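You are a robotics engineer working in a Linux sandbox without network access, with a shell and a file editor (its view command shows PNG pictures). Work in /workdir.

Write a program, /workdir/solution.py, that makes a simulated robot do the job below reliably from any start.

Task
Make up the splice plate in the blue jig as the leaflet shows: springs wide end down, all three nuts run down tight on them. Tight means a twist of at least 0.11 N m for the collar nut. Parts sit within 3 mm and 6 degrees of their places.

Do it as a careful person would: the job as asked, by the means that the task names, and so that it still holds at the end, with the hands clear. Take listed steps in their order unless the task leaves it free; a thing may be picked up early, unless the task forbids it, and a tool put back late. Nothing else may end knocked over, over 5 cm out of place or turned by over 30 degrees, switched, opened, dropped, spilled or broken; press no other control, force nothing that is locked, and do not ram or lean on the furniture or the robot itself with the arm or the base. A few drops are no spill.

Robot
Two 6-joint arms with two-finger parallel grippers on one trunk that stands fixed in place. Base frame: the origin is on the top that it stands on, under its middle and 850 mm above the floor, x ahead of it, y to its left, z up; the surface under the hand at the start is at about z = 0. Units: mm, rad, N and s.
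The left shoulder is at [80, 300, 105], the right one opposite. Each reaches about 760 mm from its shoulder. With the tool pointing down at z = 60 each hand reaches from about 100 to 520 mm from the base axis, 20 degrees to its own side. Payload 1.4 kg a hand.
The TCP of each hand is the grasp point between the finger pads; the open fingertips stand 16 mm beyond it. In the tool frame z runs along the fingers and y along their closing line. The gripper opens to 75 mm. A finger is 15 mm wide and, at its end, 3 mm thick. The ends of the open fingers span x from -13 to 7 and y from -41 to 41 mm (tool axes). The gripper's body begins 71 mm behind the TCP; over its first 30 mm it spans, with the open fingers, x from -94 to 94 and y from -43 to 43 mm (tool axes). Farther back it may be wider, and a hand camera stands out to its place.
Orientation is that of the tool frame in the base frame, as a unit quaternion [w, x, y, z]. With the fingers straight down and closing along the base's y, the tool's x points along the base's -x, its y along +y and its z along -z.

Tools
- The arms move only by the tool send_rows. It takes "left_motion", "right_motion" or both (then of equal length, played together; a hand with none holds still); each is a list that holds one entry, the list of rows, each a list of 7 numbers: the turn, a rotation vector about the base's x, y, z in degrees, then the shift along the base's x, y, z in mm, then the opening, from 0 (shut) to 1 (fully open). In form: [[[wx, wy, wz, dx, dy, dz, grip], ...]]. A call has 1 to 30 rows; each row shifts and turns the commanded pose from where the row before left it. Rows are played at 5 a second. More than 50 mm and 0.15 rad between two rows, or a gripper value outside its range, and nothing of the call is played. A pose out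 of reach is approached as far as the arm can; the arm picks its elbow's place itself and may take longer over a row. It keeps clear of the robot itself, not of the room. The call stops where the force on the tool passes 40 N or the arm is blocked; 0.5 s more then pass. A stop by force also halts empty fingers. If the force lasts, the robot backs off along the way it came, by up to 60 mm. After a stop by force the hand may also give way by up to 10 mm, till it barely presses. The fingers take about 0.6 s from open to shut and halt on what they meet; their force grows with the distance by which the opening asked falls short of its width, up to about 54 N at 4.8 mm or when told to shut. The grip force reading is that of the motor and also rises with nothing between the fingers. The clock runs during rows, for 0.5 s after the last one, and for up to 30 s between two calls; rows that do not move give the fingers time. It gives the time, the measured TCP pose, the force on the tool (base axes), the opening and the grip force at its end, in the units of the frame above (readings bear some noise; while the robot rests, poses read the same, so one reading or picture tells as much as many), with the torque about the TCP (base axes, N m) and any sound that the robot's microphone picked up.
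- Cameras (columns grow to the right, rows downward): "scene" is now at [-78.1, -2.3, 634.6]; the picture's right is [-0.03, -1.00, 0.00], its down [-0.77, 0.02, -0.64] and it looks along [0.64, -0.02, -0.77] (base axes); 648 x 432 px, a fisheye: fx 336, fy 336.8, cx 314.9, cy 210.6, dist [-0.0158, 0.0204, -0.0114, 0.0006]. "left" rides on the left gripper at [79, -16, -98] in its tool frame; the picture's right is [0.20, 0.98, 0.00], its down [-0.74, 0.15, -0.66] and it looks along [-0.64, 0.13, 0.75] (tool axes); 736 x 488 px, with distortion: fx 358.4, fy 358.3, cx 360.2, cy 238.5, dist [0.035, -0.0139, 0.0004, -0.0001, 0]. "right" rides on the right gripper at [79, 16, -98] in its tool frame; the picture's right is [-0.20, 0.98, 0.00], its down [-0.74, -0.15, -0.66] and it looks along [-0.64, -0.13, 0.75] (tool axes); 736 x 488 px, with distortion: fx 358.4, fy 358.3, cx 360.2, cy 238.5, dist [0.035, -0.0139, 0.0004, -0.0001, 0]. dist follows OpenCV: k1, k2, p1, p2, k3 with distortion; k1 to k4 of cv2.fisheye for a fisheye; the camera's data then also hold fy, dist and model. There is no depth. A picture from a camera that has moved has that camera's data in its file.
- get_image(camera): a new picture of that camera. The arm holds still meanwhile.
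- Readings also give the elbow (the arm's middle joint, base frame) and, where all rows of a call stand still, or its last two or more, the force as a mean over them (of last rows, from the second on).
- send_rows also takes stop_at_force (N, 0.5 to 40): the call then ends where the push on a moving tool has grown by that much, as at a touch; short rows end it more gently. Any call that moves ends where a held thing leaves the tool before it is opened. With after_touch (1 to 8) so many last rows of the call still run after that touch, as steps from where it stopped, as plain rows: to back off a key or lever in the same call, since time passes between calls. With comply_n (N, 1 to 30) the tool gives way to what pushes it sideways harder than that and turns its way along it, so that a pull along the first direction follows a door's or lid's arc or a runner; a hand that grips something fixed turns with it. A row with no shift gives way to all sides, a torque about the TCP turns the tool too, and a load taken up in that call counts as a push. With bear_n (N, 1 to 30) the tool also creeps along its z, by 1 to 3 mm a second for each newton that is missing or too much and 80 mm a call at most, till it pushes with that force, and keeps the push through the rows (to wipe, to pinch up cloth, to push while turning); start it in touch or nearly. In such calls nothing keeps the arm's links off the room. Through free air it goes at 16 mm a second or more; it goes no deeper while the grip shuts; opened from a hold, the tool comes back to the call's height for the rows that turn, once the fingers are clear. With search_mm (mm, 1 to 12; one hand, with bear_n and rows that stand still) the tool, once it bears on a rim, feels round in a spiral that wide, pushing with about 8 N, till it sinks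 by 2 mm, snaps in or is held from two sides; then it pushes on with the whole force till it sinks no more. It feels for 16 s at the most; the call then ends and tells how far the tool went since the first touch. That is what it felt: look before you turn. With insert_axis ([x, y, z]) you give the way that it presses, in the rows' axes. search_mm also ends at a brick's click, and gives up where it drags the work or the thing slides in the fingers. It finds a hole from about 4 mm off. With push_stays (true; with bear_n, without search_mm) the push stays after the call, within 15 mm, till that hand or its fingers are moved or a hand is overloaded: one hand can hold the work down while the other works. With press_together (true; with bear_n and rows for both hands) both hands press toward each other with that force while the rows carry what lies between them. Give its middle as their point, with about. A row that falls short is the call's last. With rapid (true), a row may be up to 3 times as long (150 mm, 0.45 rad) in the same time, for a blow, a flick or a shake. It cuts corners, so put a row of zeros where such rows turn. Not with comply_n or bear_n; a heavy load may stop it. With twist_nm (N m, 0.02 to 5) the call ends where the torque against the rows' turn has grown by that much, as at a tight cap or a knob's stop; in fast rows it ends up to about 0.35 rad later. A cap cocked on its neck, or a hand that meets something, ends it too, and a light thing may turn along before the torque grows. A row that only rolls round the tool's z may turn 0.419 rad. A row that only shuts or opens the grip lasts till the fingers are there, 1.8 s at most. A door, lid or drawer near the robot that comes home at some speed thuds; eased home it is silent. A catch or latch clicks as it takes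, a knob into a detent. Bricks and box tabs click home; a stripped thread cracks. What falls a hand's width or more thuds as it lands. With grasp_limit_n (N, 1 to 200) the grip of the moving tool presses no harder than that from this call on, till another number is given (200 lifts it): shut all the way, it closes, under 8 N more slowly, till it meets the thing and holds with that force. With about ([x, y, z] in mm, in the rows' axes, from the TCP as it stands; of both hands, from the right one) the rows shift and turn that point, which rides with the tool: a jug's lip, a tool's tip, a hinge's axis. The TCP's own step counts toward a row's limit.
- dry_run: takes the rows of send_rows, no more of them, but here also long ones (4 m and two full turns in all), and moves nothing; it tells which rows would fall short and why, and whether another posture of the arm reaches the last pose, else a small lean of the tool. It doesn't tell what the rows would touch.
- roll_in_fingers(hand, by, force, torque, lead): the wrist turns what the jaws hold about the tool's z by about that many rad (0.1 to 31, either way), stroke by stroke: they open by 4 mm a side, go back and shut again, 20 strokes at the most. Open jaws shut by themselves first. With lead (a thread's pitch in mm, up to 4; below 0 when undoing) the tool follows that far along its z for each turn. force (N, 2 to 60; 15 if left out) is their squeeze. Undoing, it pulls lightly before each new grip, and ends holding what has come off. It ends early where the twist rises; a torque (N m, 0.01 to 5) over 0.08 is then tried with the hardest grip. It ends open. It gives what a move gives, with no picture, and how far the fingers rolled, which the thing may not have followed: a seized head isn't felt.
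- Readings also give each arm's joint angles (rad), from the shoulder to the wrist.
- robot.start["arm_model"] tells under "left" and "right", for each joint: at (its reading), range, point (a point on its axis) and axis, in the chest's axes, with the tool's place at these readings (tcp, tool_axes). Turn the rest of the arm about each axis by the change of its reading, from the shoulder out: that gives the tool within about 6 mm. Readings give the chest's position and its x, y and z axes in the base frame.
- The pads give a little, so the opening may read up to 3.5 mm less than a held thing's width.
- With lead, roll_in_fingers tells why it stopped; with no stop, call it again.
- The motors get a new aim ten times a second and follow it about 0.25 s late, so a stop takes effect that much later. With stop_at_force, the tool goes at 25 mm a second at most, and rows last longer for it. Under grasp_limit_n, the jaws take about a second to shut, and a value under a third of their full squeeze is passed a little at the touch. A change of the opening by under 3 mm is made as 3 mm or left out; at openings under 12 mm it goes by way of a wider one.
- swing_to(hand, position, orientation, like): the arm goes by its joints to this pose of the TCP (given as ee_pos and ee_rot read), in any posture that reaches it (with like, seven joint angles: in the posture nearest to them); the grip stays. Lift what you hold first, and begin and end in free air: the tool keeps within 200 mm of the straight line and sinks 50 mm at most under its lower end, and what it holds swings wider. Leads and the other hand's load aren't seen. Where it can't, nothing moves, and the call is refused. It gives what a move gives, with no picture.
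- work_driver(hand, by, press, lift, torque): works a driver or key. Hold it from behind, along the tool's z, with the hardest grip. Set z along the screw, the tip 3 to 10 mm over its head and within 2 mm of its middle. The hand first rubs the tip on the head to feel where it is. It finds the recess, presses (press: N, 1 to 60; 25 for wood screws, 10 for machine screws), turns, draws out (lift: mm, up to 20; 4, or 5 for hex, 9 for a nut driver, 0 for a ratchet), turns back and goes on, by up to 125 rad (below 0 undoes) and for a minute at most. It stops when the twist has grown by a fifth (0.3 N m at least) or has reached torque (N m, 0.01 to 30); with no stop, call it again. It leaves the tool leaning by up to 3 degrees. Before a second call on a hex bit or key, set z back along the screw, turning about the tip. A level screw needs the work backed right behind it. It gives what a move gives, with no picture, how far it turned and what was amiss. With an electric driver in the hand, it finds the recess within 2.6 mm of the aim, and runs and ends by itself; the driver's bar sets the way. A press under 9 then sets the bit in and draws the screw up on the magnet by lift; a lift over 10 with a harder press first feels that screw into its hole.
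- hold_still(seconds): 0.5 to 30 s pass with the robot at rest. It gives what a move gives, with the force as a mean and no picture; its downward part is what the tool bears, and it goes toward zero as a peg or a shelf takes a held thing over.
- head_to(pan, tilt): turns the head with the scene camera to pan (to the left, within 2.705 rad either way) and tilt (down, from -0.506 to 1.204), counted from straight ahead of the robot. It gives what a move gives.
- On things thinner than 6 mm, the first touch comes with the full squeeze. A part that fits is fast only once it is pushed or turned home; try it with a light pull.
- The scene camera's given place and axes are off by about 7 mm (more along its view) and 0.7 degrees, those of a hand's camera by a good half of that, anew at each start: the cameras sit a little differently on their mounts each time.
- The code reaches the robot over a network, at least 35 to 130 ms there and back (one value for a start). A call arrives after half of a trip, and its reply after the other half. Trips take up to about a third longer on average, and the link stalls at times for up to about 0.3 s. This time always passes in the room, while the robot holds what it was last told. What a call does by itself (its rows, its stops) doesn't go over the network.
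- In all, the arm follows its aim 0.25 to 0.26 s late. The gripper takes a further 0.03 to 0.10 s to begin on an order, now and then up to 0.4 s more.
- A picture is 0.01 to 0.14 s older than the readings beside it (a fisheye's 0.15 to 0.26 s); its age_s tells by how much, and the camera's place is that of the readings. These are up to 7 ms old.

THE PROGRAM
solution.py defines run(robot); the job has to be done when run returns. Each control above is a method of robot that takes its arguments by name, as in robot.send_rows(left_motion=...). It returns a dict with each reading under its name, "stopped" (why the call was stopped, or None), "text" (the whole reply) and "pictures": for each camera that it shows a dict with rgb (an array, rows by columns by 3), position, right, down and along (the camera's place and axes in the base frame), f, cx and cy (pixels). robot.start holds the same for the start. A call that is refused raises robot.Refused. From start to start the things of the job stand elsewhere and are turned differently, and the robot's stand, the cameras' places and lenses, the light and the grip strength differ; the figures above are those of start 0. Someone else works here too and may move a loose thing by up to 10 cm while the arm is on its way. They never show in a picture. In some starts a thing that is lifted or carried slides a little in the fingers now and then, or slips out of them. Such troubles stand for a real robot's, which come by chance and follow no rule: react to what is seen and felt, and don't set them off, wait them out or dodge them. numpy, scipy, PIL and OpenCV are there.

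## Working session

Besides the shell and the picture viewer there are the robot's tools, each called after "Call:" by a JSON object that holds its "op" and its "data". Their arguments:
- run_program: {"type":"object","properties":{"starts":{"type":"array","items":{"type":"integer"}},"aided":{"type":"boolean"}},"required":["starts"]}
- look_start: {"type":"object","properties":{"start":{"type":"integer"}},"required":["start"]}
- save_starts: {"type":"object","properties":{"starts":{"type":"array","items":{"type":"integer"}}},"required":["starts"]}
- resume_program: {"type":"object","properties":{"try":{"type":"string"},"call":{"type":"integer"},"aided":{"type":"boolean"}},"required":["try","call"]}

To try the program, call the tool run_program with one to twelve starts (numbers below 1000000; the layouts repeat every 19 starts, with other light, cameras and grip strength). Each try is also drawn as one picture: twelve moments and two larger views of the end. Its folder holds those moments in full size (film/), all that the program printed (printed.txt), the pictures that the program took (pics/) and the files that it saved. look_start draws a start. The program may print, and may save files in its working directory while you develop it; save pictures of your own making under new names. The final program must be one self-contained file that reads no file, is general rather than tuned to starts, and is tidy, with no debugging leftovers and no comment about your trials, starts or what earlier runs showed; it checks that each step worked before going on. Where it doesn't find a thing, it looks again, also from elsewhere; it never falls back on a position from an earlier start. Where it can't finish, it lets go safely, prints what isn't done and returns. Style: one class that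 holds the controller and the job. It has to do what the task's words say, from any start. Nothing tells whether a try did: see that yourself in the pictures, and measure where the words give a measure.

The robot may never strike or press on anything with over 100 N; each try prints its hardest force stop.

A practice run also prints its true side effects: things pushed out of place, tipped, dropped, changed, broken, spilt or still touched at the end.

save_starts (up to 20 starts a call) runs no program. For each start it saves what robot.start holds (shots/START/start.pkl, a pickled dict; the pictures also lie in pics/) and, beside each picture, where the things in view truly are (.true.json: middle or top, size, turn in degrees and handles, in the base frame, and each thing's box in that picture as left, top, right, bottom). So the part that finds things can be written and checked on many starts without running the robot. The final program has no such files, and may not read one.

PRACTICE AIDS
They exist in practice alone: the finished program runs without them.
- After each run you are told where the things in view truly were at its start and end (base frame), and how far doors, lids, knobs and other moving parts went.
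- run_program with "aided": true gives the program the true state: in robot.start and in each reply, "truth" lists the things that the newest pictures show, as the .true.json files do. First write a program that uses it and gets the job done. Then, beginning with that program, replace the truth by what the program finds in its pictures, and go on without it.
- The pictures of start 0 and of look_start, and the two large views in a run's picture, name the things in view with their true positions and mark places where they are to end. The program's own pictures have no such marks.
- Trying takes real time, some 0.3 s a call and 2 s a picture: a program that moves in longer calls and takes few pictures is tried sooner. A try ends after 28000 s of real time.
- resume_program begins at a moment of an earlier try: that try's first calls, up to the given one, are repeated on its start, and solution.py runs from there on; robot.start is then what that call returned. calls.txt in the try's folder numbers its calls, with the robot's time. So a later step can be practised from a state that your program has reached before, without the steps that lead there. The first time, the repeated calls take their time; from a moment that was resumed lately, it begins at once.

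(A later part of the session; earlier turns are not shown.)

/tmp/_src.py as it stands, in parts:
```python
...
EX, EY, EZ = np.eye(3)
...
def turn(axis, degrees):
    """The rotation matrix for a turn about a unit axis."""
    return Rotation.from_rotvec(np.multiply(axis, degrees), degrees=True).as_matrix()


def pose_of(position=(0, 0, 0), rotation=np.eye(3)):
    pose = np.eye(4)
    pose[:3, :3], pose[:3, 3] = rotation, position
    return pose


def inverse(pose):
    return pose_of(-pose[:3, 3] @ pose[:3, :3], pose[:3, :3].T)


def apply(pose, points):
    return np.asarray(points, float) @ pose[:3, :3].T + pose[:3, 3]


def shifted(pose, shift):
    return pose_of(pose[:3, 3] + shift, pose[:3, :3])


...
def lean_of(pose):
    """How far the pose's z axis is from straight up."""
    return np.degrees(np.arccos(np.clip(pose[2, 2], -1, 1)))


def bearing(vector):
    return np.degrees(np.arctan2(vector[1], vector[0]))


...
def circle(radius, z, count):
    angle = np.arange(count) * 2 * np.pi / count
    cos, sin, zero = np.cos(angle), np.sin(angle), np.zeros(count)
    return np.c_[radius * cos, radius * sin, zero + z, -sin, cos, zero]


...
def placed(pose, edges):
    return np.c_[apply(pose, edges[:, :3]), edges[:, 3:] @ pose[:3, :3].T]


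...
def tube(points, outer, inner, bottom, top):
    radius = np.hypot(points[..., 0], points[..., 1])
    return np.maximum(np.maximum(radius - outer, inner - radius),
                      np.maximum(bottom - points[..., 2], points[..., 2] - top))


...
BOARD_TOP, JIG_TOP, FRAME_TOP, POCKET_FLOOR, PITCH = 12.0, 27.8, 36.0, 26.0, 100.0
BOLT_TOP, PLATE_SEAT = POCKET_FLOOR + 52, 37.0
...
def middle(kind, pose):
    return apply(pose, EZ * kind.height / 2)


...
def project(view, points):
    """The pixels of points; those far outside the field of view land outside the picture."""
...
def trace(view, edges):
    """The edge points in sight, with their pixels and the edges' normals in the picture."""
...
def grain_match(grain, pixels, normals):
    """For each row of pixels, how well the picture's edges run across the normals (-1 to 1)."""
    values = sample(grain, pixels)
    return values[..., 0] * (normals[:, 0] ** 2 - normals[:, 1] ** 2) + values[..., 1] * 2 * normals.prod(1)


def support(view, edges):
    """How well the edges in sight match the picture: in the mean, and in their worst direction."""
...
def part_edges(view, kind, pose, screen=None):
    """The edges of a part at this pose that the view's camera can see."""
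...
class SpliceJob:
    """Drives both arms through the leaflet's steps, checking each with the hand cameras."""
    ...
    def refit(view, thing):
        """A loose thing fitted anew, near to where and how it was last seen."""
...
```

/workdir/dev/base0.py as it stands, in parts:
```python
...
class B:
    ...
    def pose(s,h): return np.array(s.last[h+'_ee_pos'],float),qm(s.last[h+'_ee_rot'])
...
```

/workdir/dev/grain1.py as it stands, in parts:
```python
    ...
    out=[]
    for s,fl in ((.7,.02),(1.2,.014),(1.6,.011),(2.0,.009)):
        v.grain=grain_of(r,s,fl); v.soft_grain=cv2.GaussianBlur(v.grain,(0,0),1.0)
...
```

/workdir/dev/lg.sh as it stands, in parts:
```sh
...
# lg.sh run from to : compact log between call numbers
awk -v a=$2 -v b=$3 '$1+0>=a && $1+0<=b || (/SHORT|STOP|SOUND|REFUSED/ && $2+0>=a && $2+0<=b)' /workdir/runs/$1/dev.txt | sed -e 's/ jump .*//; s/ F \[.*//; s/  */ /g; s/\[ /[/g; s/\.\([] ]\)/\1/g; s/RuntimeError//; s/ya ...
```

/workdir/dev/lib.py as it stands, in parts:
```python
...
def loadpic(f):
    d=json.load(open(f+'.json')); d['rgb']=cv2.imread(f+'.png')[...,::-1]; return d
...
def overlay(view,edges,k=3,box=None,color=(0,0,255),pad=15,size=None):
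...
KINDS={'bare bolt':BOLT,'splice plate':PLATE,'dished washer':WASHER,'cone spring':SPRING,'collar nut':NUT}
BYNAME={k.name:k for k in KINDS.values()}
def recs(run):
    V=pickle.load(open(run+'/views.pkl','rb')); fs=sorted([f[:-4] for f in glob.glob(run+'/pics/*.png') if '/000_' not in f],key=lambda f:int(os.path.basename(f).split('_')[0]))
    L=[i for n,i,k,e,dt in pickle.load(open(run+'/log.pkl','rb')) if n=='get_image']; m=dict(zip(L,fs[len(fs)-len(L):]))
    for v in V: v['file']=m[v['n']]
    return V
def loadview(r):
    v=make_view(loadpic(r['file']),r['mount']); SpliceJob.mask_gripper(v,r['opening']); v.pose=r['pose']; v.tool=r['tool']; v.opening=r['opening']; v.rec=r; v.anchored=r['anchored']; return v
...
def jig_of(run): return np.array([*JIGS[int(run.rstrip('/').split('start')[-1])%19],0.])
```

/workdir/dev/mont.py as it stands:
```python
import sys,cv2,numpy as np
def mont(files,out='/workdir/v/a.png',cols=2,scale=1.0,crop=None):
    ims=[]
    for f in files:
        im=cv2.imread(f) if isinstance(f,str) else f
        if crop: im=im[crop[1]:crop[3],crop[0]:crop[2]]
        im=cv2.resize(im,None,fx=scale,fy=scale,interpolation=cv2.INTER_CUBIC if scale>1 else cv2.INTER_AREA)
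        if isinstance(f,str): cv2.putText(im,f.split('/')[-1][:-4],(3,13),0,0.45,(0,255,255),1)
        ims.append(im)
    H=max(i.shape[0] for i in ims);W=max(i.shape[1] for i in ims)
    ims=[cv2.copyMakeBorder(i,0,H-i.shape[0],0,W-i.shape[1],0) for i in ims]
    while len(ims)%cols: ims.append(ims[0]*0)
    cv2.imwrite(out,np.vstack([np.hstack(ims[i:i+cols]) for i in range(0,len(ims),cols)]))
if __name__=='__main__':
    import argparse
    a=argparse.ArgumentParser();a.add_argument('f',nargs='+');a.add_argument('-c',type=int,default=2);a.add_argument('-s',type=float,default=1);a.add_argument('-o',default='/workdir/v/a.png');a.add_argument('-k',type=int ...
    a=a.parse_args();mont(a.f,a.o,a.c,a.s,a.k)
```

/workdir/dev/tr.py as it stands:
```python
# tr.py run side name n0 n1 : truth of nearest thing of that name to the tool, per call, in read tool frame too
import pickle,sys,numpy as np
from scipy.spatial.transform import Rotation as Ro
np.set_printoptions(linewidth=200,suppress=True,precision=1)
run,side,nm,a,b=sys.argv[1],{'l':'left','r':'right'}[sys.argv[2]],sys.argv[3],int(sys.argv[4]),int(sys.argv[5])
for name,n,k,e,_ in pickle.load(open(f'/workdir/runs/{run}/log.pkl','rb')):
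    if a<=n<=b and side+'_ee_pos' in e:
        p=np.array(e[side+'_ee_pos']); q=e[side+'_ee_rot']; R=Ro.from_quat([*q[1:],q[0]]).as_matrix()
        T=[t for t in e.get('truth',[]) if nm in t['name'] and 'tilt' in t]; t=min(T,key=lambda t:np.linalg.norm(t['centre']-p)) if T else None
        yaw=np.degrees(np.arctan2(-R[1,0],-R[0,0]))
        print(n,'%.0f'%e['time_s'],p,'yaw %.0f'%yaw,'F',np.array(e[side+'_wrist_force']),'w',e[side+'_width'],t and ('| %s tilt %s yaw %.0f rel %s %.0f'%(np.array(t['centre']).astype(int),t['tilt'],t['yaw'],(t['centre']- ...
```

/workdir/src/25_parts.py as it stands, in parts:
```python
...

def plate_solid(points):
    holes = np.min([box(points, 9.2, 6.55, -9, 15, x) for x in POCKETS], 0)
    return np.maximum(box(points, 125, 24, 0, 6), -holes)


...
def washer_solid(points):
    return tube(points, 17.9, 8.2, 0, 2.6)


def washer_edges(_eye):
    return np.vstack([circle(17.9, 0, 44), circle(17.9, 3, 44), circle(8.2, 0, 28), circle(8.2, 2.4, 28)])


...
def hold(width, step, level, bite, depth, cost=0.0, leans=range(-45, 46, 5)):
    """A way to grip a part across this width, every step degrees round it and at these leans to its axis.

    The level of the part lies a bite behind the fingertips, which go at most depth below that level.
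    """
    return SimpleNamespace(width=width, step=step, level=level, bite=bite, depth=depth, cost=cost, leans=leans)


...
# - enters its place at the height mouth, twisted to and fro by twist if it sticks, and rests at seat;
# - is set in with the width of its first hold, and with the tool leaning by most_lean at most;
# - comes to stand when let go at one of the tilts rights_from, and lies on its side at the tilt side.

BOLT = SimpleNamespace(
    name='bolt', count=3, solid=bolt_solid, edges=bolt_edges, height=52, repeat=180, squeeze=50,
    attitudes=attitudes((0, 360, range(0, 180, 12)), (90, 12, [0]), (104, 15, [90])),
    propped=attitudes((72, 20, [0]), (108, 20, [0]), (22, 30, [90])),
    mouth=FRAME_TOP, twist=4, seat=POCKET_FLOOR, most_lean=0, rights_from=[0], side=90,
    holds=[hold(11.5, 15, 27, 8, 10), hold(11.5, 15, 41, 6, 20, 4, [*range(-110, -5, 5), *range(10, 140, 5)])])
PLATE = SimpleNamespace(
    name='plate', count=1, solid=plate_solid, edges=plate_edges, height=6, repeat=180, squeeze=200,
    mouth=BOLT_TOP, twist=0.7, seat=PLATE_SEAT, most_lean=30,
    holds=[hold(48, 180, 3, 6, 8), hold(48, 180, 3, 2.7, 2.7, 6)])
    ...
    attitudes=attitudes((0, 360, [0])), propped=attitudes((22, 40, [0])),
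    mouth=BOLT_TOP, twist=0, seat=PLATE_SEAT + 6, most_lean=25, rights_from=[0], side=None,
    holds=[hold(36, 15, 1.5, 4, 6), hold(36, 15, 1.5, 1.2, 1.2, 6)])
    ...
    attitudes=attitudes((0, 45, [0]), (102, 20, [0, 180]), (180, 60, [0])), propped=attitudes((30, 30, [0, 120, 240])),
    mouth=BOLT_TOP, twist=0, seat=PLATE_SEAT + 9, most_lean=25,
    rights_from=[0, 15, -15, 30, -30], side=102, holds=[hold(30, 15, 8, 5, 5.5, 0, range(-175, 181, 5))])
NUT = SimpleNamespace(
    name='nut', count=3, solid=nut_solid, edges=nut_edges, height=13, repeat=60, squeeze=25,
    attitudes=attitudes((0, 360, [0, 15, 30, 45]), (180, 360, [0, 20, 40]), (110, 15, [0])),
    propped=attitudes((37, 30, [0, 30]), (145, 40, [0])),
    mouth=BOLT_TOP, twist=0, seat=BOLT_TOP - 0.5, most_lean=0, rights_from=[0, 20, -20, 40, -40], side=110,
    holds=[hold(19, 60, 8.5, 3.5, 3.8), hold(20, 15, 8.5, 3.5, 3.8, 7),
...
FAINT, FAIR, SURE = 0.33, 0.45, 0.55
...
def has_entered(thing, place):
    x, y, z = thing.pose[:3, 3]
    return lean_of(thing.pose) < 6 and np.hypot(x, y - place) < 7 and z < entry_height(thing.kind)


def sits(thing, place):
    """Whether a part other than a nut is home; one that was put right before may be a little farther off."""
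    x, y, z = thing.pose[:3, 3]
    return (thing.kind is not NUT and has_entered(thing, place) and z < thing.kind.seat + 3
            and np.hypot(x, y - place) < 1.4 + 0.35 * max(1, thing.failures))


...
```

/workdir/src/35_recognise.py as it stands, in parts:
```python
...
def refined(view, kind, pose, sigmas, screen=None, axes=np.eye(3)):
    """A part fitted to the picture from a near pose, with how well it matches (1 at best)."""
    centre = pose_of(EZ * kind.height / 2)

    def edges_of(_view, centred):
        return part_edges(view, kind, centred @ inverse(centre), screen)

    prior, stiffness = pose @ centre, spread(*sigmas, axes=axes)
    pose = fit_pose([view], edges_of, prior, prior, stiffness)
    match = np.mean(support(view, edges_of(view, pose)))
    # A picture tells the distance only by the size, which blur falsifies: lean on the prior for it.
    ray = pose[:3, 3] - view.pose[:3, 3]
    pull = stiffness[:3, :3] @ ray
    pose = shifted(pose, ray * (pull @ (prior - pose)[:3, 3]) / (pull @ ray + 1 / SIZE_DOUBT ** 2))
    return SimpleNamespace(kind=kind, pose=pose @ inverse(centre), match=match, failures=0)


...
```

View /workdir/v/a.png

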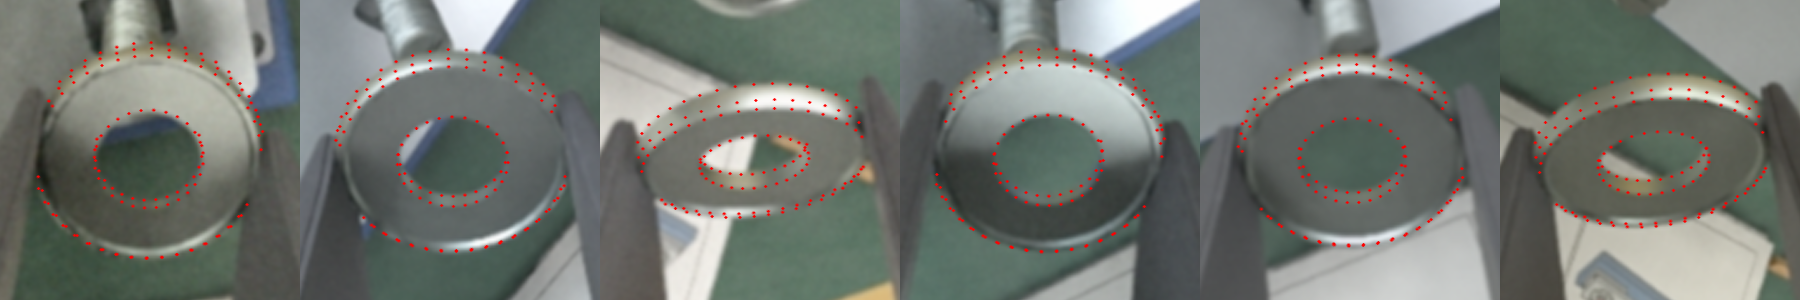

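```bash
cd /workdir/dev; export OMP_NUM_THREADS=1 OPENBLAS_NUM_THREADS=1; python tr.py 014_start46 r nut 1040 1049 | cut -c1-130; python tr.py 014_start46 r nut 1062 1070 | cut -c1-130; cd ..; for s in 44 46 49 54 56; do grep "roll -" runs/014_start$s/dev.txt | awk '{for(i=1;i<=NF;i++) if($i=="w") printf "%s ", $(i+1)}'; echo; done; for s in 44 46 49 54 56; do awk -v s=$s '/seat .* spring/{print s, $0}' runs/014_start$s/dev.txt | sed -e 's/ t[0-9]* //; s/lean [^|]*|//; s/tilt.*//; s/  */ /g; s/\[ /[/g; s/\.\([] ]\)/\1/g; s/spring //' | tr '\n' ';'; echo; done
```

```text
1040 1635 [226.2   3.1  94.8] yaw -180 F [ 0.8  1.2 -1.1] w 35.9 | [230  -1  83] tilt 0 yaw 61 rel [ 4.3  4.5 11.5] -119 
1041 1636 [225.5   2.9  94.8] yaw -180 F [ 0.6  0.7 -0.6] w 35.9 | [230  -1  83] tilt 0 yaw 61 rel [ 5.1  4.4 11.4] -119 
1042 1639 [224.2   2.8  95.4] yaw -179 F [ 0.3 -0.9 -0.2] w 20.0 | [230  -1  83] tilt 0 yaw 61 rel [ 6.4  4.3 11.9] -120 
1043 1643 [224.9   2.   98. ] yaw -58 F [ 0.6 -1.4  0.7] w 20.0 | [230   0  81] tilt 0 yaw -177 rel [-5.3  3.4 16.7] -119 
1044 1644 [223.7   1.1  96.7] yaw -59 F [3.3 3.6 2. ] w 36.1 | [230   0  81] tilt 0 yaw -177 rel [-5.   5.1 15.4] -118 
1045 1648 [224.9   1.8  91.6] yaw 178 F [1.8 2.3 0.8] w 36.1 | [230   0  81] tilt 0 yaw -177 rel [ 5.8  1.8 10.2] 5 
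1047 1649 [224.1   2.8  92.9] yaw -180 F [1.9 4.7 1.2] w 36.1 | [230   0  81] tilt 0 yaw -177 rel [ 6.6  3.2 11.4] 3 
1048 1651 [224.    3.   92.9] yaw -180 F [-0.8  0.1  1. ] w 24.2 | [230   0  81] tilt 0 yaw 180 rel [ 6.6  3.5 11.4] -0 
1049 1653 [224.1   3.   92.9] yaw -180 F [-0.1  0.3 -0.4] w 36.1 | [230   0  81] tilt 0 yaw 180 rel [ 6.5  3.5 11.4] -0 
1062 1670 [228.3  -0.1  96.1] yaw 59 F [0.9 1.8 0.5] w 19.8 | [230   0  81] tilt 1 yaw -180 rel [-0.8 -2.5 15. ] 121 
1063 1672 [224.5   3.1  97.6] yaw -59 F [3.1 3.9 1.7] w 19.8 | [230  -1  81] tilt 0 yaw 62 rel [-7.3  2.9 16.2] 121 
1064 1674 [224.6   3.5  97.5] yaw -60 F [1.6 0.4 0.3] w 35.9 | [230  -1  81] tilt 0 yaw 62 rel [-7.5  2.7 16. ] 122 
1065 1677 [225.4   2.1  93. ] yaw 177 F [2.7 3.2 0.5] w 35.9 | [230  -1  81] tilt 0 yaw 62 rel [ 5.6  3.  11.6] -115 
1067 1678 [224.4   2.7  91.5] yaw -180 F [ 0.7  2.5 -0.4] w 35.9 | [230  -1  81] tilt 0 yaw 62 rel [ 6.2  4.1 10. ] -118 
1068 1680 [224.5   3.9  92.4] yaw -179 F [-1.2 -2.1 -1.9] w 35.9 | [230  -1  81] tilt 0 yaw 62 rel [ 6.1  5.4 10.9] -119 
1069 1682 [225.    3.5  92.1] yaw -180 F [-0.1 -1.8 -0.3] w 24.2 | [230   0  81] tilt 0 yaw 71 rel [ 5.6  3.9 10.7] -109 
1070 1683 [224.3   3.9  92.1] yaw -179 F [2.5 3.4 1.5] w 36.1 | [230   0  81] tilt 0 yaw 71 rel [ 6.2  4.4 10.6] -110 
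19.3 19.7 20.2 20.2 20.0 20.2 20.2 20.2 18.1 17.2 19.8 20.2 20.2 20.2 20.0 20.2 20.2 20.2 17.8 17.2 19.2 17.8 20.2 20.2 20.2 20.2 20.2 20.0 18.0 17.2 
20.0 20.0 20.3 20.3 20.3 20.0 20.0 20.3 18.2 17.2 19.8 19.0 17.7 20.0 20.0 20.3 20.3 20.3 17.7 17.2 19.8 20.0 19.8 19.8 20.0 20.0 19.8 17.4 20.0 17.7 19.8 
19.8 20.0 20.2 20.2 20.2 20.2 20.2 20.2 18.6 17.3 19.8 19.8 20.0 20.2 20.2 20.0 20.0 20.2 19.8 17.9 17.1 19.8 17.8 20.0 20.0 17.6 20.0 19.8 17.8 17.8 18.4 17.1 
19.9 19.9 20.3 20.3 20.3 20.3 20.3 20.3 20.3 17.2 19.9 19.9 19.9 19.9 17.6 19.9 20.3 20.3 17.6 17.2 19.9 20.3 20.3 17.6 19.9 20.3 17.6 19.9 17.9 19.9 17.2 
19.0 19.6 17.8 17.6 20.0 20.0 20.2 20.2 19.6 17.3 19.8 20.2 20.2 20.2 20.2 20.2 20.2 18.7 18.6 17.2 19.8 20.0 20.0 20.0 17.6 17.6 20.0 20.2 18.7 17.2 
44 475 seat 0.62 [-2.5 99.5 57 ] true [0 99 57] ;44 503 seat 0.50 [-1.3 100.9 57 ] true [-1 101 57] ;44 553 seat 0.66 [0.3 -0.5 57 ] true [0 0 57] ;44 602 seat 0.57 [1 -102 57] true [1 -102 57] ;44 628 seat 0.57 [0.2 -102 57 ] true [-1 -101 57] ;
46 506 seat 0.65 [-2.4 100.9 57 ] true [-3 101 57] ;46 530 seat 0.59 [-1.3 100.3 57 ] true [-1 101 57] ;46 583 seat 0.73 [3.2 1.2 57 ] true [2 0 57] ;46 608 seat 0.67 [0 1.8 57 ] true [0 2 57] ;46 655 seat 0.74 [1.5 -98 57 ] true [2 -98 57] ;46 679 seat 0.66 [0.3 -100.1 57 ] true [1 -100 57] ;
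49 684 seat 0.62 [-1.5 100.2 57 ] true [-3 100 57] ;49 734 seat 0.72 [0.4 0 57 ] true [1 0 57] ;49 780 seat 0.70 [-0.3 -100.4 57 ] true [-1 -101 57] ;
54 591 seat 0.68 [-0.7 99.2 57 ] true [-2 99 57] ;54 639 seat 0.77 [-0.3 0.8 57 ] true [1 1 57] ;54 720 seat 0.68 [-1.7 -101.8 57 ] true [-1 -101 57] ;54 744 seat 0.74 [0.4 -98.1 57 ] true [1 -97 57] ;54 769 seat 0.71 [-1.3 -98.3 57 ] true [0 -97 57] ;54 795 seat 0.70 [-2.2 -100.3 57 ] true [-1 -99 57] ;
56 455 seat 0.62 [-3.8 99 57 ] true [0 99 57] ;56 480 seat 0.65 [-0.3 101.2 57 ] true [-1 101 57] ;56 527 seat 0.71 [-1.9 1.1 57 ] true [-2 0 57] ;56 550 seat 0.67 [-0.3 0.4 57 ] true [0 0 57] ;56 630 seat 0.72 [-2.4 -99.1 57 ] true [-3 -100 57] ;56 654 seat 0.69 [-0.9 -98.4 57 ] true [-1 -99 57] ;56 679 seat 0.73 [-0.8 -97.8 57 ] true [-1 -98 57] ;56 706 seat 0.68 [-1.2 -95.8 57 ] true [-1 -97 57] ;56 1030 seat 0.57 [-1.6 -99.9 57 ] true [-1 -100 57] ;
```

```bash
cd /workdir; cp -r src /tmp/src_014
cp -r src dev/src_014
python - <<'E'
import re
def sub(f,a,b,n=1):
    s=open(f).read(); assert s.count(a)>=1,(f,a); assert n!=1 or s.count(a)==1,(f,a,s.count(a)); open(f,'w').write(s.replace(a,b))
P='src/25_parts.py'
sub(P,'''def plate_solid(points):''','''def thread_edges(eye):
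    """Short pieces of a bolt's thread on the side that faces the eye."""
    sides = placed(pose_of(rotation=turn(EZ, bearing(eye))), circle(5.9, 0, 18)[[-1, 1]])
    return np.vstack([placed(pose_of(EZ * z), sides) for z in range(16, 49, 2)])


def plate_solid(points):''')
sub(P,'''    return tube(points, 17.9, 8.2, 0, 2.6)''','''    return tube(points, np.interp(points[..., 2], [2.1, 3.1], [18, 17]), 8.4, 0, 2.4)''')
sub(P,'''    return np.vstack([circle(17.9, 0, 44), circle(17.9, 3, 44), circle(8.2, 0, 28), circle(8.2, 2.4, 28)])''',
'''    return np.vstack([circle(18, 0, 44), circle(18, 2.5, 44), circle(17.3, 3.5, 44), circle(8.4, 0, 28),
                      circle(8.4, 2.6, 28)])''')
sub(P,'''# - is set in with the width of its first hold, and with the tool leaning by most_lean at most;''',
'''# - is set in with the width of its first hold, and with the tool leaning by most_lean at most;
# - is set right if it then lies more than slack beside its place;''')
sub(P,'''seat=POCKET_FLOOR, most_lean=0, rights_from=[0], side=90,
    holds=[hold(11.5, 15, 27, 8, 10), hold(11.5, 15, 41, 6, 20, 4, [*range(-110, -5, 5), *range(10, 140, 5)])])''',
'''seat=POCKET_FLOOR, most_lean=0, slack=1.7, rights_from=[0], side=90,
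    holds=[hold(11.5, 15, 27, 8, 10, 0, range(-100, 101, 5)),
           hold(11.5, 15, 41, 6, 20, 4, [*range(-135, -5, 5), *range(10, 151, 5)])])
THREAD = SimpleNamespace(solid=bolt_solid, edges=thread_edges)''')
sub(P,'seat=PLATE_SEAT, most_lean=30,','seat=PLATE_SEAT, most_lean=30, slack=1.8,')
sub(P,'seat=PLATE_SEAT + 6, most_lean=25, rights_from','seat=PLATE_SEAT + 6, most_lean=25, slack=2.4, rights_from')
sub(P,'seat=PLATE_SEAT + 9, most_lean=25,','seat=PLATE_SEAT + 9, most_lean=25, slack=2.1,')
sub(P,'''def sits(thing, place):
    """Whether a part other than a nut is home; one that was put right before may be a little farther off."""
    x, y, z = thing.pose[:3, 3]
    return (thing.kind is not NUT and has_entered(thing, place) and z < thing.kind.seat + 3
            and np.hypot(x, y - place) < 1.4 + 0.35 * max(1, thing.failures))
''','''def sits(thing, place, leeway):
    """Whether a part other than a nut is home."""
    x, y, z = thing.pose[:3, 3]
    return (thing.kind is not NUT and has_entered(thing, place) and z < thing.kind.seat + 3
            and np.hypot(x, y - place) < thing.kind.slack + leeway)


def promising(thing):
    """Whether a thing that was seen is worth going on with, rather than looking for another."""
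    return thing.failures < 3 or thing.match > SURE
''')
R='src/35_recognise.py'
sub(R,'''    match = np.mean(support(view, edges_of(view, pose)))
''','''    match = np.mean(support(view, edges_of(view, pose)))
    if kind is BOLT:
        match += 0.22 * max(0.0, support(view, part_edges(view, THREAD, pose @ inverse(centre), screen))[0])
''')
E
cd dev; export OMP_NUM_THREADS=1 OPENBLAS_NUM_THREADS=1; sed -i 's/for s,fl in ((.7,.02),(1.2,.014),(1.6,.011),(2.0,.009))/for s,fl in ((.7,.02),)/' grain1.py; python grain1.py; cat scan2.py rec.py
```

```text
39 96 90 0.50 [0.5  0.48] [-5  0  0]
39 98 90 0.43 [0.48 0.39] [-5 -5  1]
39 124 90 0.43 [0.47 0.39] [ 1  2 -2]
39 126 90 0.34 [0.37 0.3 ] [ 1  3 -2]
39 131 0 0.51 [0.53 0.48] [ 0 -1  0]
39 190 90 0.51 [0.56 0.46] [-3  3  0]
39 193 90 0.32 [0.35 0.27] [0 1 0]
39 202 90 0.50 [0.51 0.48] [-7  5  0]
39 235 90 0.31 [0.35 0.27] [1 2 1]
39 133 0 0.55 [0.61 0.47] [2 1 0]
39 147 0 0.74 [0.8  0.68] [0 0 0]
43 44 0 0.59 [0.61 0.51] [0 0 0]
43 155 0 0.59 [0.55 0.49] [ 2  2 -1]
43 157 0 0.47 [0.46 0.35] [ 3  5 -2]
43 74 0 0.17 [0.29 0.04] [ 28 -10 -14]
43 115 0 0.65 [0.7 0.6] [0 0 0]
# scan2.py runs... : replays the first search's views through scan and lists what is wrong
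from plantest import *
from multiprocessing import Pool
def work(run):
    s=int(run.split('start')[-1])%19; job=mkjob(s); J=jig_of(run); job.loose=[]; t0=time.process_time(); o=[run]; T={}; n=0
    V=recs(run)
    for r in V:
        if r['tag'] not in('survey','inspect_point','calibrate','cal'): break
        for t in r['truth'] or []:
            if t['name'] in KINDS: T[tuple(np.round(t['centre']))]=t
        if r['tag'][:3]!='cal' and job.missing(FAIR): job.scan(loadview(r)); n+=1
    o[0]+=' views %d cpu %.0f missing %s'%(n,time.process_time()-t0,[k.name for k in job.missing(FAIR)])
    for th in sorted(job.loose,key=lambda t:t.kind.name):
        c=middle(th.kind,th.pose); t=min(T.values(),key=lambda t:np.linalg.norm(t['centre']-J-c)); e=c-(t['centre']-J)
        ok=KINDS[t['name']] is th.kind and np.linalg.norm(e)<8 and abs(lean_of(th.pose)-t['tilt'])<10
        if not ok or th.match<.5 or t['tilt']>3: o.append(f"  {'ok ' if ok else 'BAD'} {th.kind.name} {th.match:.2f} {c.round()} lean {lean_of(th.pose):.0f} | {t['name']} {t['tilt']} e {e.round()}")
    for t in T.values():
        if min(np.linalg.norm(t['centre']-J-middle(th.kind,th.pose)) for th in job.loose)>15: o.append(f"  UNSEEN {t['name']} {t['centre']-J} {t['tilt']}")
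    return '\n'.join(o)
cv2.setNumThreads(1)
print('\n'.join(Pool(2).map(work,[r for a in sys.argv[1:] for r in sorted(glob.glob(f'/workdir/runs/{a}*')) if os.path.exists(r+'/views.pkl')],1)))
# rec.py [variant] : recognise at every true part in the recorded views; counts the wrong answers
import plantest,lib
from plantest import *
from multiprocessing import Pool
if len(sys.argv)>1: exec(sys.argv[1],vars(lib))
def work(run):
    s=int(run.split('start')[-1])%19; job=mkjob(s); J=jig_of(run); out=[]; rng=np.random.default_rng(1)
    job.loose=[t for t in job.loose if t.kind is PLATE]
    for r in recs(run):
        if r['held'] or r['fitted']: break
        if r['tag'] in('cal','calibrate'): continue
        v=loadview(r); q=job.quiet(v); eye=v.pose[:3,3]
        for t in r['truth']:
            if t['name'] not in KINDS or t['name']=='splice plate': continue
            c=t['centre']-J; k=KINDS[t['name']]; d=np.linalg.norm(c-eye)
            if d>310 or not in_sight(v,project(v,c+shift_grid(14,14,(EX,EY,EZ)))).all() or leaflet_solid(np.linspace(c,eye,30)).min()<15: continue
            if t['tilt']<3 and k is not BOLT and rng.random()<.6: continue
            spot=eye+(c-eye)*(20-eye[2])/(c[2]-eye[2])+np.r_[rng.normal(0,5,2),0]
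            th=recognise(q,spot,[BOLT,WASHER,SPRING,NUT],job.ground)
            ok=th.kind is k and np.linalg.norm(middle(k,th.pose)-c)<8 and abs(lean_of(th.pose)-t['tilt'])<12
            out.append((k.name+('' if t['tilt']<3 else '*'),ok,th.match,f"{run[-11:]} {r['n']} d{d:.0f} {k.name} {c} t{t['tilt']} -> "+(f"{th.kind.name} {th.match:.2f} {middle(th.kind,th.pose).round()} t{lean_of(th.pose):.0f}" if th.kind else '-')))
    return out
cv2.setNumThreads(1)
O=sum(Pool(2).map(work,[r for a in ('009','013') for r in sorted(glob.glob(f'/workdir/runs/{a}*')) if os.path.exists(r+'/views.pkl')],1),[])
for k in sorted({o[0] for o in O}):
    A=[o for o in O if o[0]==k]; m=[o[2] for o in A if o[1]]; print(k,len(m),'/',len(A),'match 10/50%',np.percentile(m,[10,50]).round(2) if m else '')
for o in O:
    if not o[1]: print('  ',o[3])
```

```bash
cd /workdir/dev; export OMP_NUM_THREADS=1 OPENBLAS_NUM_THREADS=1; cat > t.py <<'E'
from lib import *
ims=[]
for run,ns in (('014_start39',(126,193,235)),('014_start43',(157,))):
  V={r['n']:r for r in recs('/workdir/runs/'+run)}
  for n in ns:
    r=V[n]; v=loadview(r)
    k,p=min([t for t in r['loose'] if t[0]=='bolt'],key=lambda t:np.linalg.norm(middle(BOLT,t[1])-apply(r['tool'],[0,0,50])))
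    b=SpliceJob.refit(v,SimpleNamespace(kind=BOLT,pose=p))
    eye=apply(inverse(b.pose),v.pose[:3,3]); o=[]
    for i in range(-4,5):
        sides=placed(pose_of(rotation=turn(EZ,bearing(eye))),circle(5.9,0,18)[[i]])
        E=placed(b.pose,np.vstack([placed(pose_of(EZ*z),sides) for z in range(16,49,1)])); o.append(support(v,E)[0])
    print(n,np.round(o,2),v.floor)
    E=part_edges(v,BOLT,b.pose); uv=project(v,E[:,:3]); c=(uv.min(0)+uv.max(0))/2; h=(uv.max(0)-uv.min(0)).max()/2+8
    im=overlay(v,E[:0],box=[*(c-h),*(c+h)],size=450); sh,px,nm=trace(v,E); m=grain_match(v.grain,px[None],nm)[0]
    for q,mm in zip(px,m): cv2.circle(im,tuple(((q-c+h)*450/2/h).astype(int)),2,(0,int(127+127*mm),int(127-127*mm)),-1)
    ims.append(im)
mont(ims,cols=4)
E
python t.py
```

```text
126 [-0.35 -0.42 -0.11 -0.58 -0.47 -0.03 -0.13 -0.12 -0.08] 0.07037708
193 [ 0.1  -0.13 -0.41  0.37 -0.43 -0.29 -0.48 -0.08  0.34] 0.06614865
235 [ 0.32 -0.25  0.12 -0.14 -0.3  -0.42 -0.32 -0.29  0.05] 0.06452475
157 [ 0.07 -0.39 -0.12  0.12 -0.18  0.5   0.16 -0.43  0.22] 0.05367303
```

View /workdir/v/a.png

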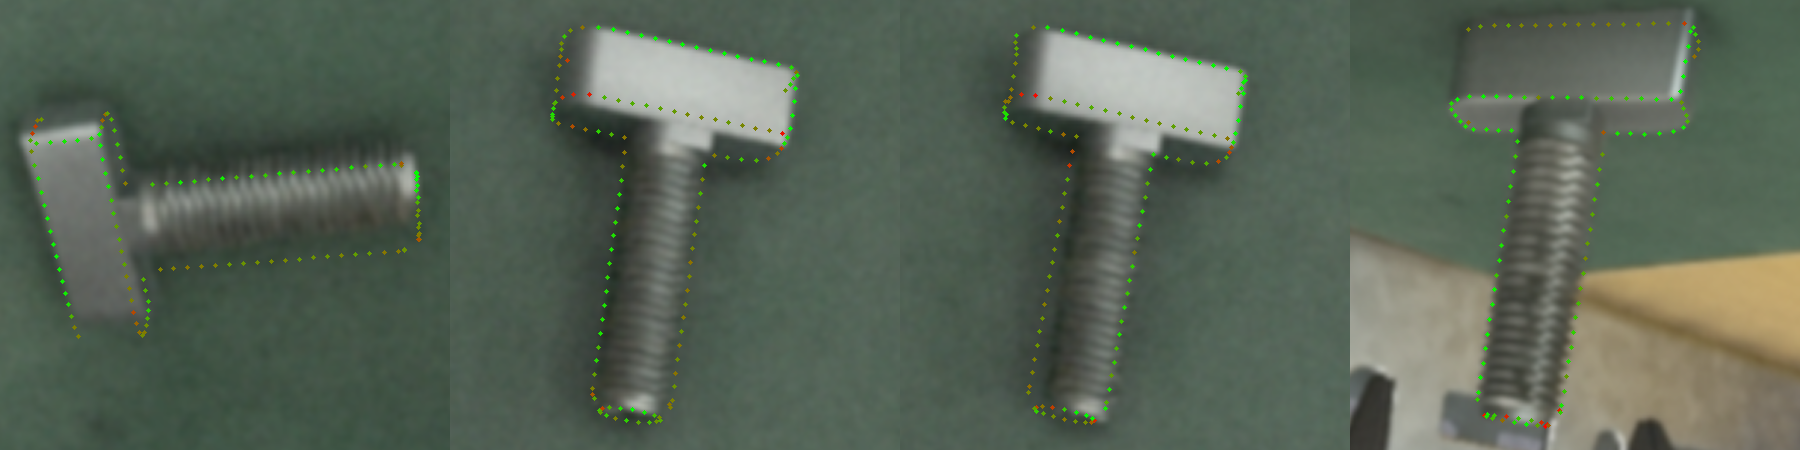

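```bash
cd /workdir; cp dev/src_014/35_recognise.py src/; python - <<'E'
import re
s=open('src/25_parts.py').read()
s=re.sub(r'def thread_edges.*?\n\n\n','',s,flags=re.S,count=1).replace("THREAD = SimpleNamespace(solid=bolt_solid, edges=thread_edges)\n","")
open('src/25_parts.py','w').write(s)
E
cd dev; export OMP_NUM_THREADS=1 OPENBLAS_NUM_THREADS=1; cat > grain2.py <<'E'
from lib import *
from multiprocessing import Pool
cv2.setNumThreads(1)
def maps(rgb,mode):
    rgb=np.asarray(rgb,np.float32); s,fl=.7,.02
    if mode[0]=='g': s,fl=mode[1:]
    log=np.log(cv2.GaussianBlur(rgb,(0,0),s)+25)
    if mode[0]=='b':
        gx,gy=cv2.Sobel(log,-1,1,0,scale=1/8),cv2.Sobel(log,-1,0,1,scale=1/8); f=np.sqrt(np.median((gx*gx+gy*gy).sum(2)))
        log=cv2.bilateralFilter(log,7,mode[1]*f,mode[2])
    gx,gy=cv2.Sobel(log,-1,1,0,scale=1/8),cv2.Sobel(log,-1,0,1,scale=1/8)
    e=(gx*gx+gy*gy).sum(2); f=max(fl,3*np.sqrt(np.median(e)))
    if mode[0]=='p': f=max(fl,mode[2]*np.sqrt(np.percentile(e,mode[1])))
    return log,f,np.dstack([(gx*gx-gy*gy).sum(2),2*(gx*gy).sum(2)])/(e+f**2)[...,None]
M=[('g',.7,.02),('g',1.1,.02),('b',8,1.6),('b',16,1.6),('p',25,3.5)]
def work(s):
    run=f'/workdir/runs/014_start{s}'; J=jig_of(run); out=[]; rng=np.random.default_rng(s); cnt={}
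    for r in recs(run):
        if r['tag']!='approach' or not r['loose']: continue
        k,p=min(r['loose'],key=lambda t:np.linalg.norm(middle(BYNAME[t[0]],t[1])-apply(r['tool'],[0,0,70]))); k=BYNAME[k]
        T=[t for t in r['truth'] if KINDS.get(t['name']) is k and np.linalg.norm(t['centre']-J-middle(k,p))<9 and abs(t['tilt']-lean_of(p))<10]
        key=k.name+('*' if lean_of(p)>8 else '')
        if not T or k is PLATE or cnt.get(key,0)>=3: continue
        cnt[key]=cnt.get(key,0)+1; v=loadview(r); rgb=loadpic(r['file'])['rgb']; a=rng.uniform(0,6.3); row=[]
        for m in M:
            v.log,v.floor,v.grain=maps(rgb,m); v.soft_grain=cv2.GaussianBlur(v.grain,(0,0),1.0)
            b=SpliceJob.refit(v,SimpleNamespace(kind=k,pose=p)); f=SpliceJob.refit(v,SimpleNamespace(kind=k,pose=shifted(p,[38*np.cos(a),38*np.sin(a),0])))
            row.append((b.match,f.match,v.floor,np.linalg.norm((middle(k,b.pose)+J-T[0]['centre'])[:2]) if b.kind else 9))
        out.append((s,key,np.array(row)))
    return out
O=sum(Pool(2).map(work,(38,39,40,41,43,44,46,49,51,54,55,56),1),[])
print('floors',{s:round(np.median([o[2][0,2] for o in O if o[0]==s]),3) for s in sorted({o[0] for o in O})})
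print('floor by mode',np.median([o[2][:,2] for o in O],0).round(3))
for key in sorted({o[1] for o in O}):
    A=np.array([o[2] for o in O if o[1]==key]); print(key,len(A),'true p10',np.percentile(A[...,0],10,0).round(2),'p50',np.median(A[...,0],0).round(2),'false p90',np.percentile(A[...,1],90,0).round(2),'err',A[...,3].mean(0).round(1))
E
time python grain2.py
```

```text
floors {38: np.float64(0.068), 39: np.float64(0.068), 40: np.float64(0.042), 41: np.float64(0.032), 43: np.float64(0.034), 44: np.float64(0.046), 46: np.float64(0.042), 49: np.float64(0.039), 51: np.float64(0.036), 54: np.float64(0.047), 55: np.float64(0.032), 56: np.float64(0.036)}
floor by mode [0.04 0.03 0.03 0.03 0.03]
bolt 36 true p10 [0.53 0.51 0.53 0.5  0.56] p50 [0.61 0.62 0.64 0.63 0.65] false p90 [0.14 0.14 0.15 0.16 0.15] err [1.2 1.2 1.2 1.2 1.2]
bolt* 12 true p10 [0.35 0.36 0.36 0.36 0.35] p50 [0.5  0.52 0.53 0.51 0.54] false p90 [0.18 0.18 0.18 0.18 0.21] err [3.1 3.1 3.1 3.1 3.9]
nut 15 true p10 [0.77 0.74 0.78 0.78 0.78] p50 [0.8  0.78 0.82 0.81 0.82] false p90 [0.05 0.06 0.07 0.06 0.07] err [1.4 1.4 1.4 1.4 1.4]
nut* 8 true p10 [0.54 0.5  0.56 0.53 0.58] p50 [0.61 0.61 0.62 0.62 0.64] false p90 [0.09 0.11 0.12 0.12 0.13] err [1.4 1.4 1.4 1.4 1.4]
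spring 15 true p10 [0.53 0.57 0.57 0.56 0.56] p50 [0.83 0.85 0.86 0.85 0.85] false p90 [0.16 0.19 0.18 0.19 0.21] err [1.8 1.8 1.8 1.8 1.7]
spring* 2 true p10 [0.82 0.81 0.84 0.84 0.84] p50 [0.82 0.82 0.86 0.85 0.84] false p90 [0.17 0.19 0.22 0.22 0.21] err [0.9 0.8 0.9 1.  0.9]
washer 27 true p10 [0.4  0.39 0.41 0.39 0.43] p50 [0.7  0.71 0.75 0.73 0.75] false p90 [0.09 0.1  0.11 0.11 0.13] err [0.9 1.  0.9 0.9 0.9]
real	0m40.979s
user	1m9.993s
sys	0m1.493s
```

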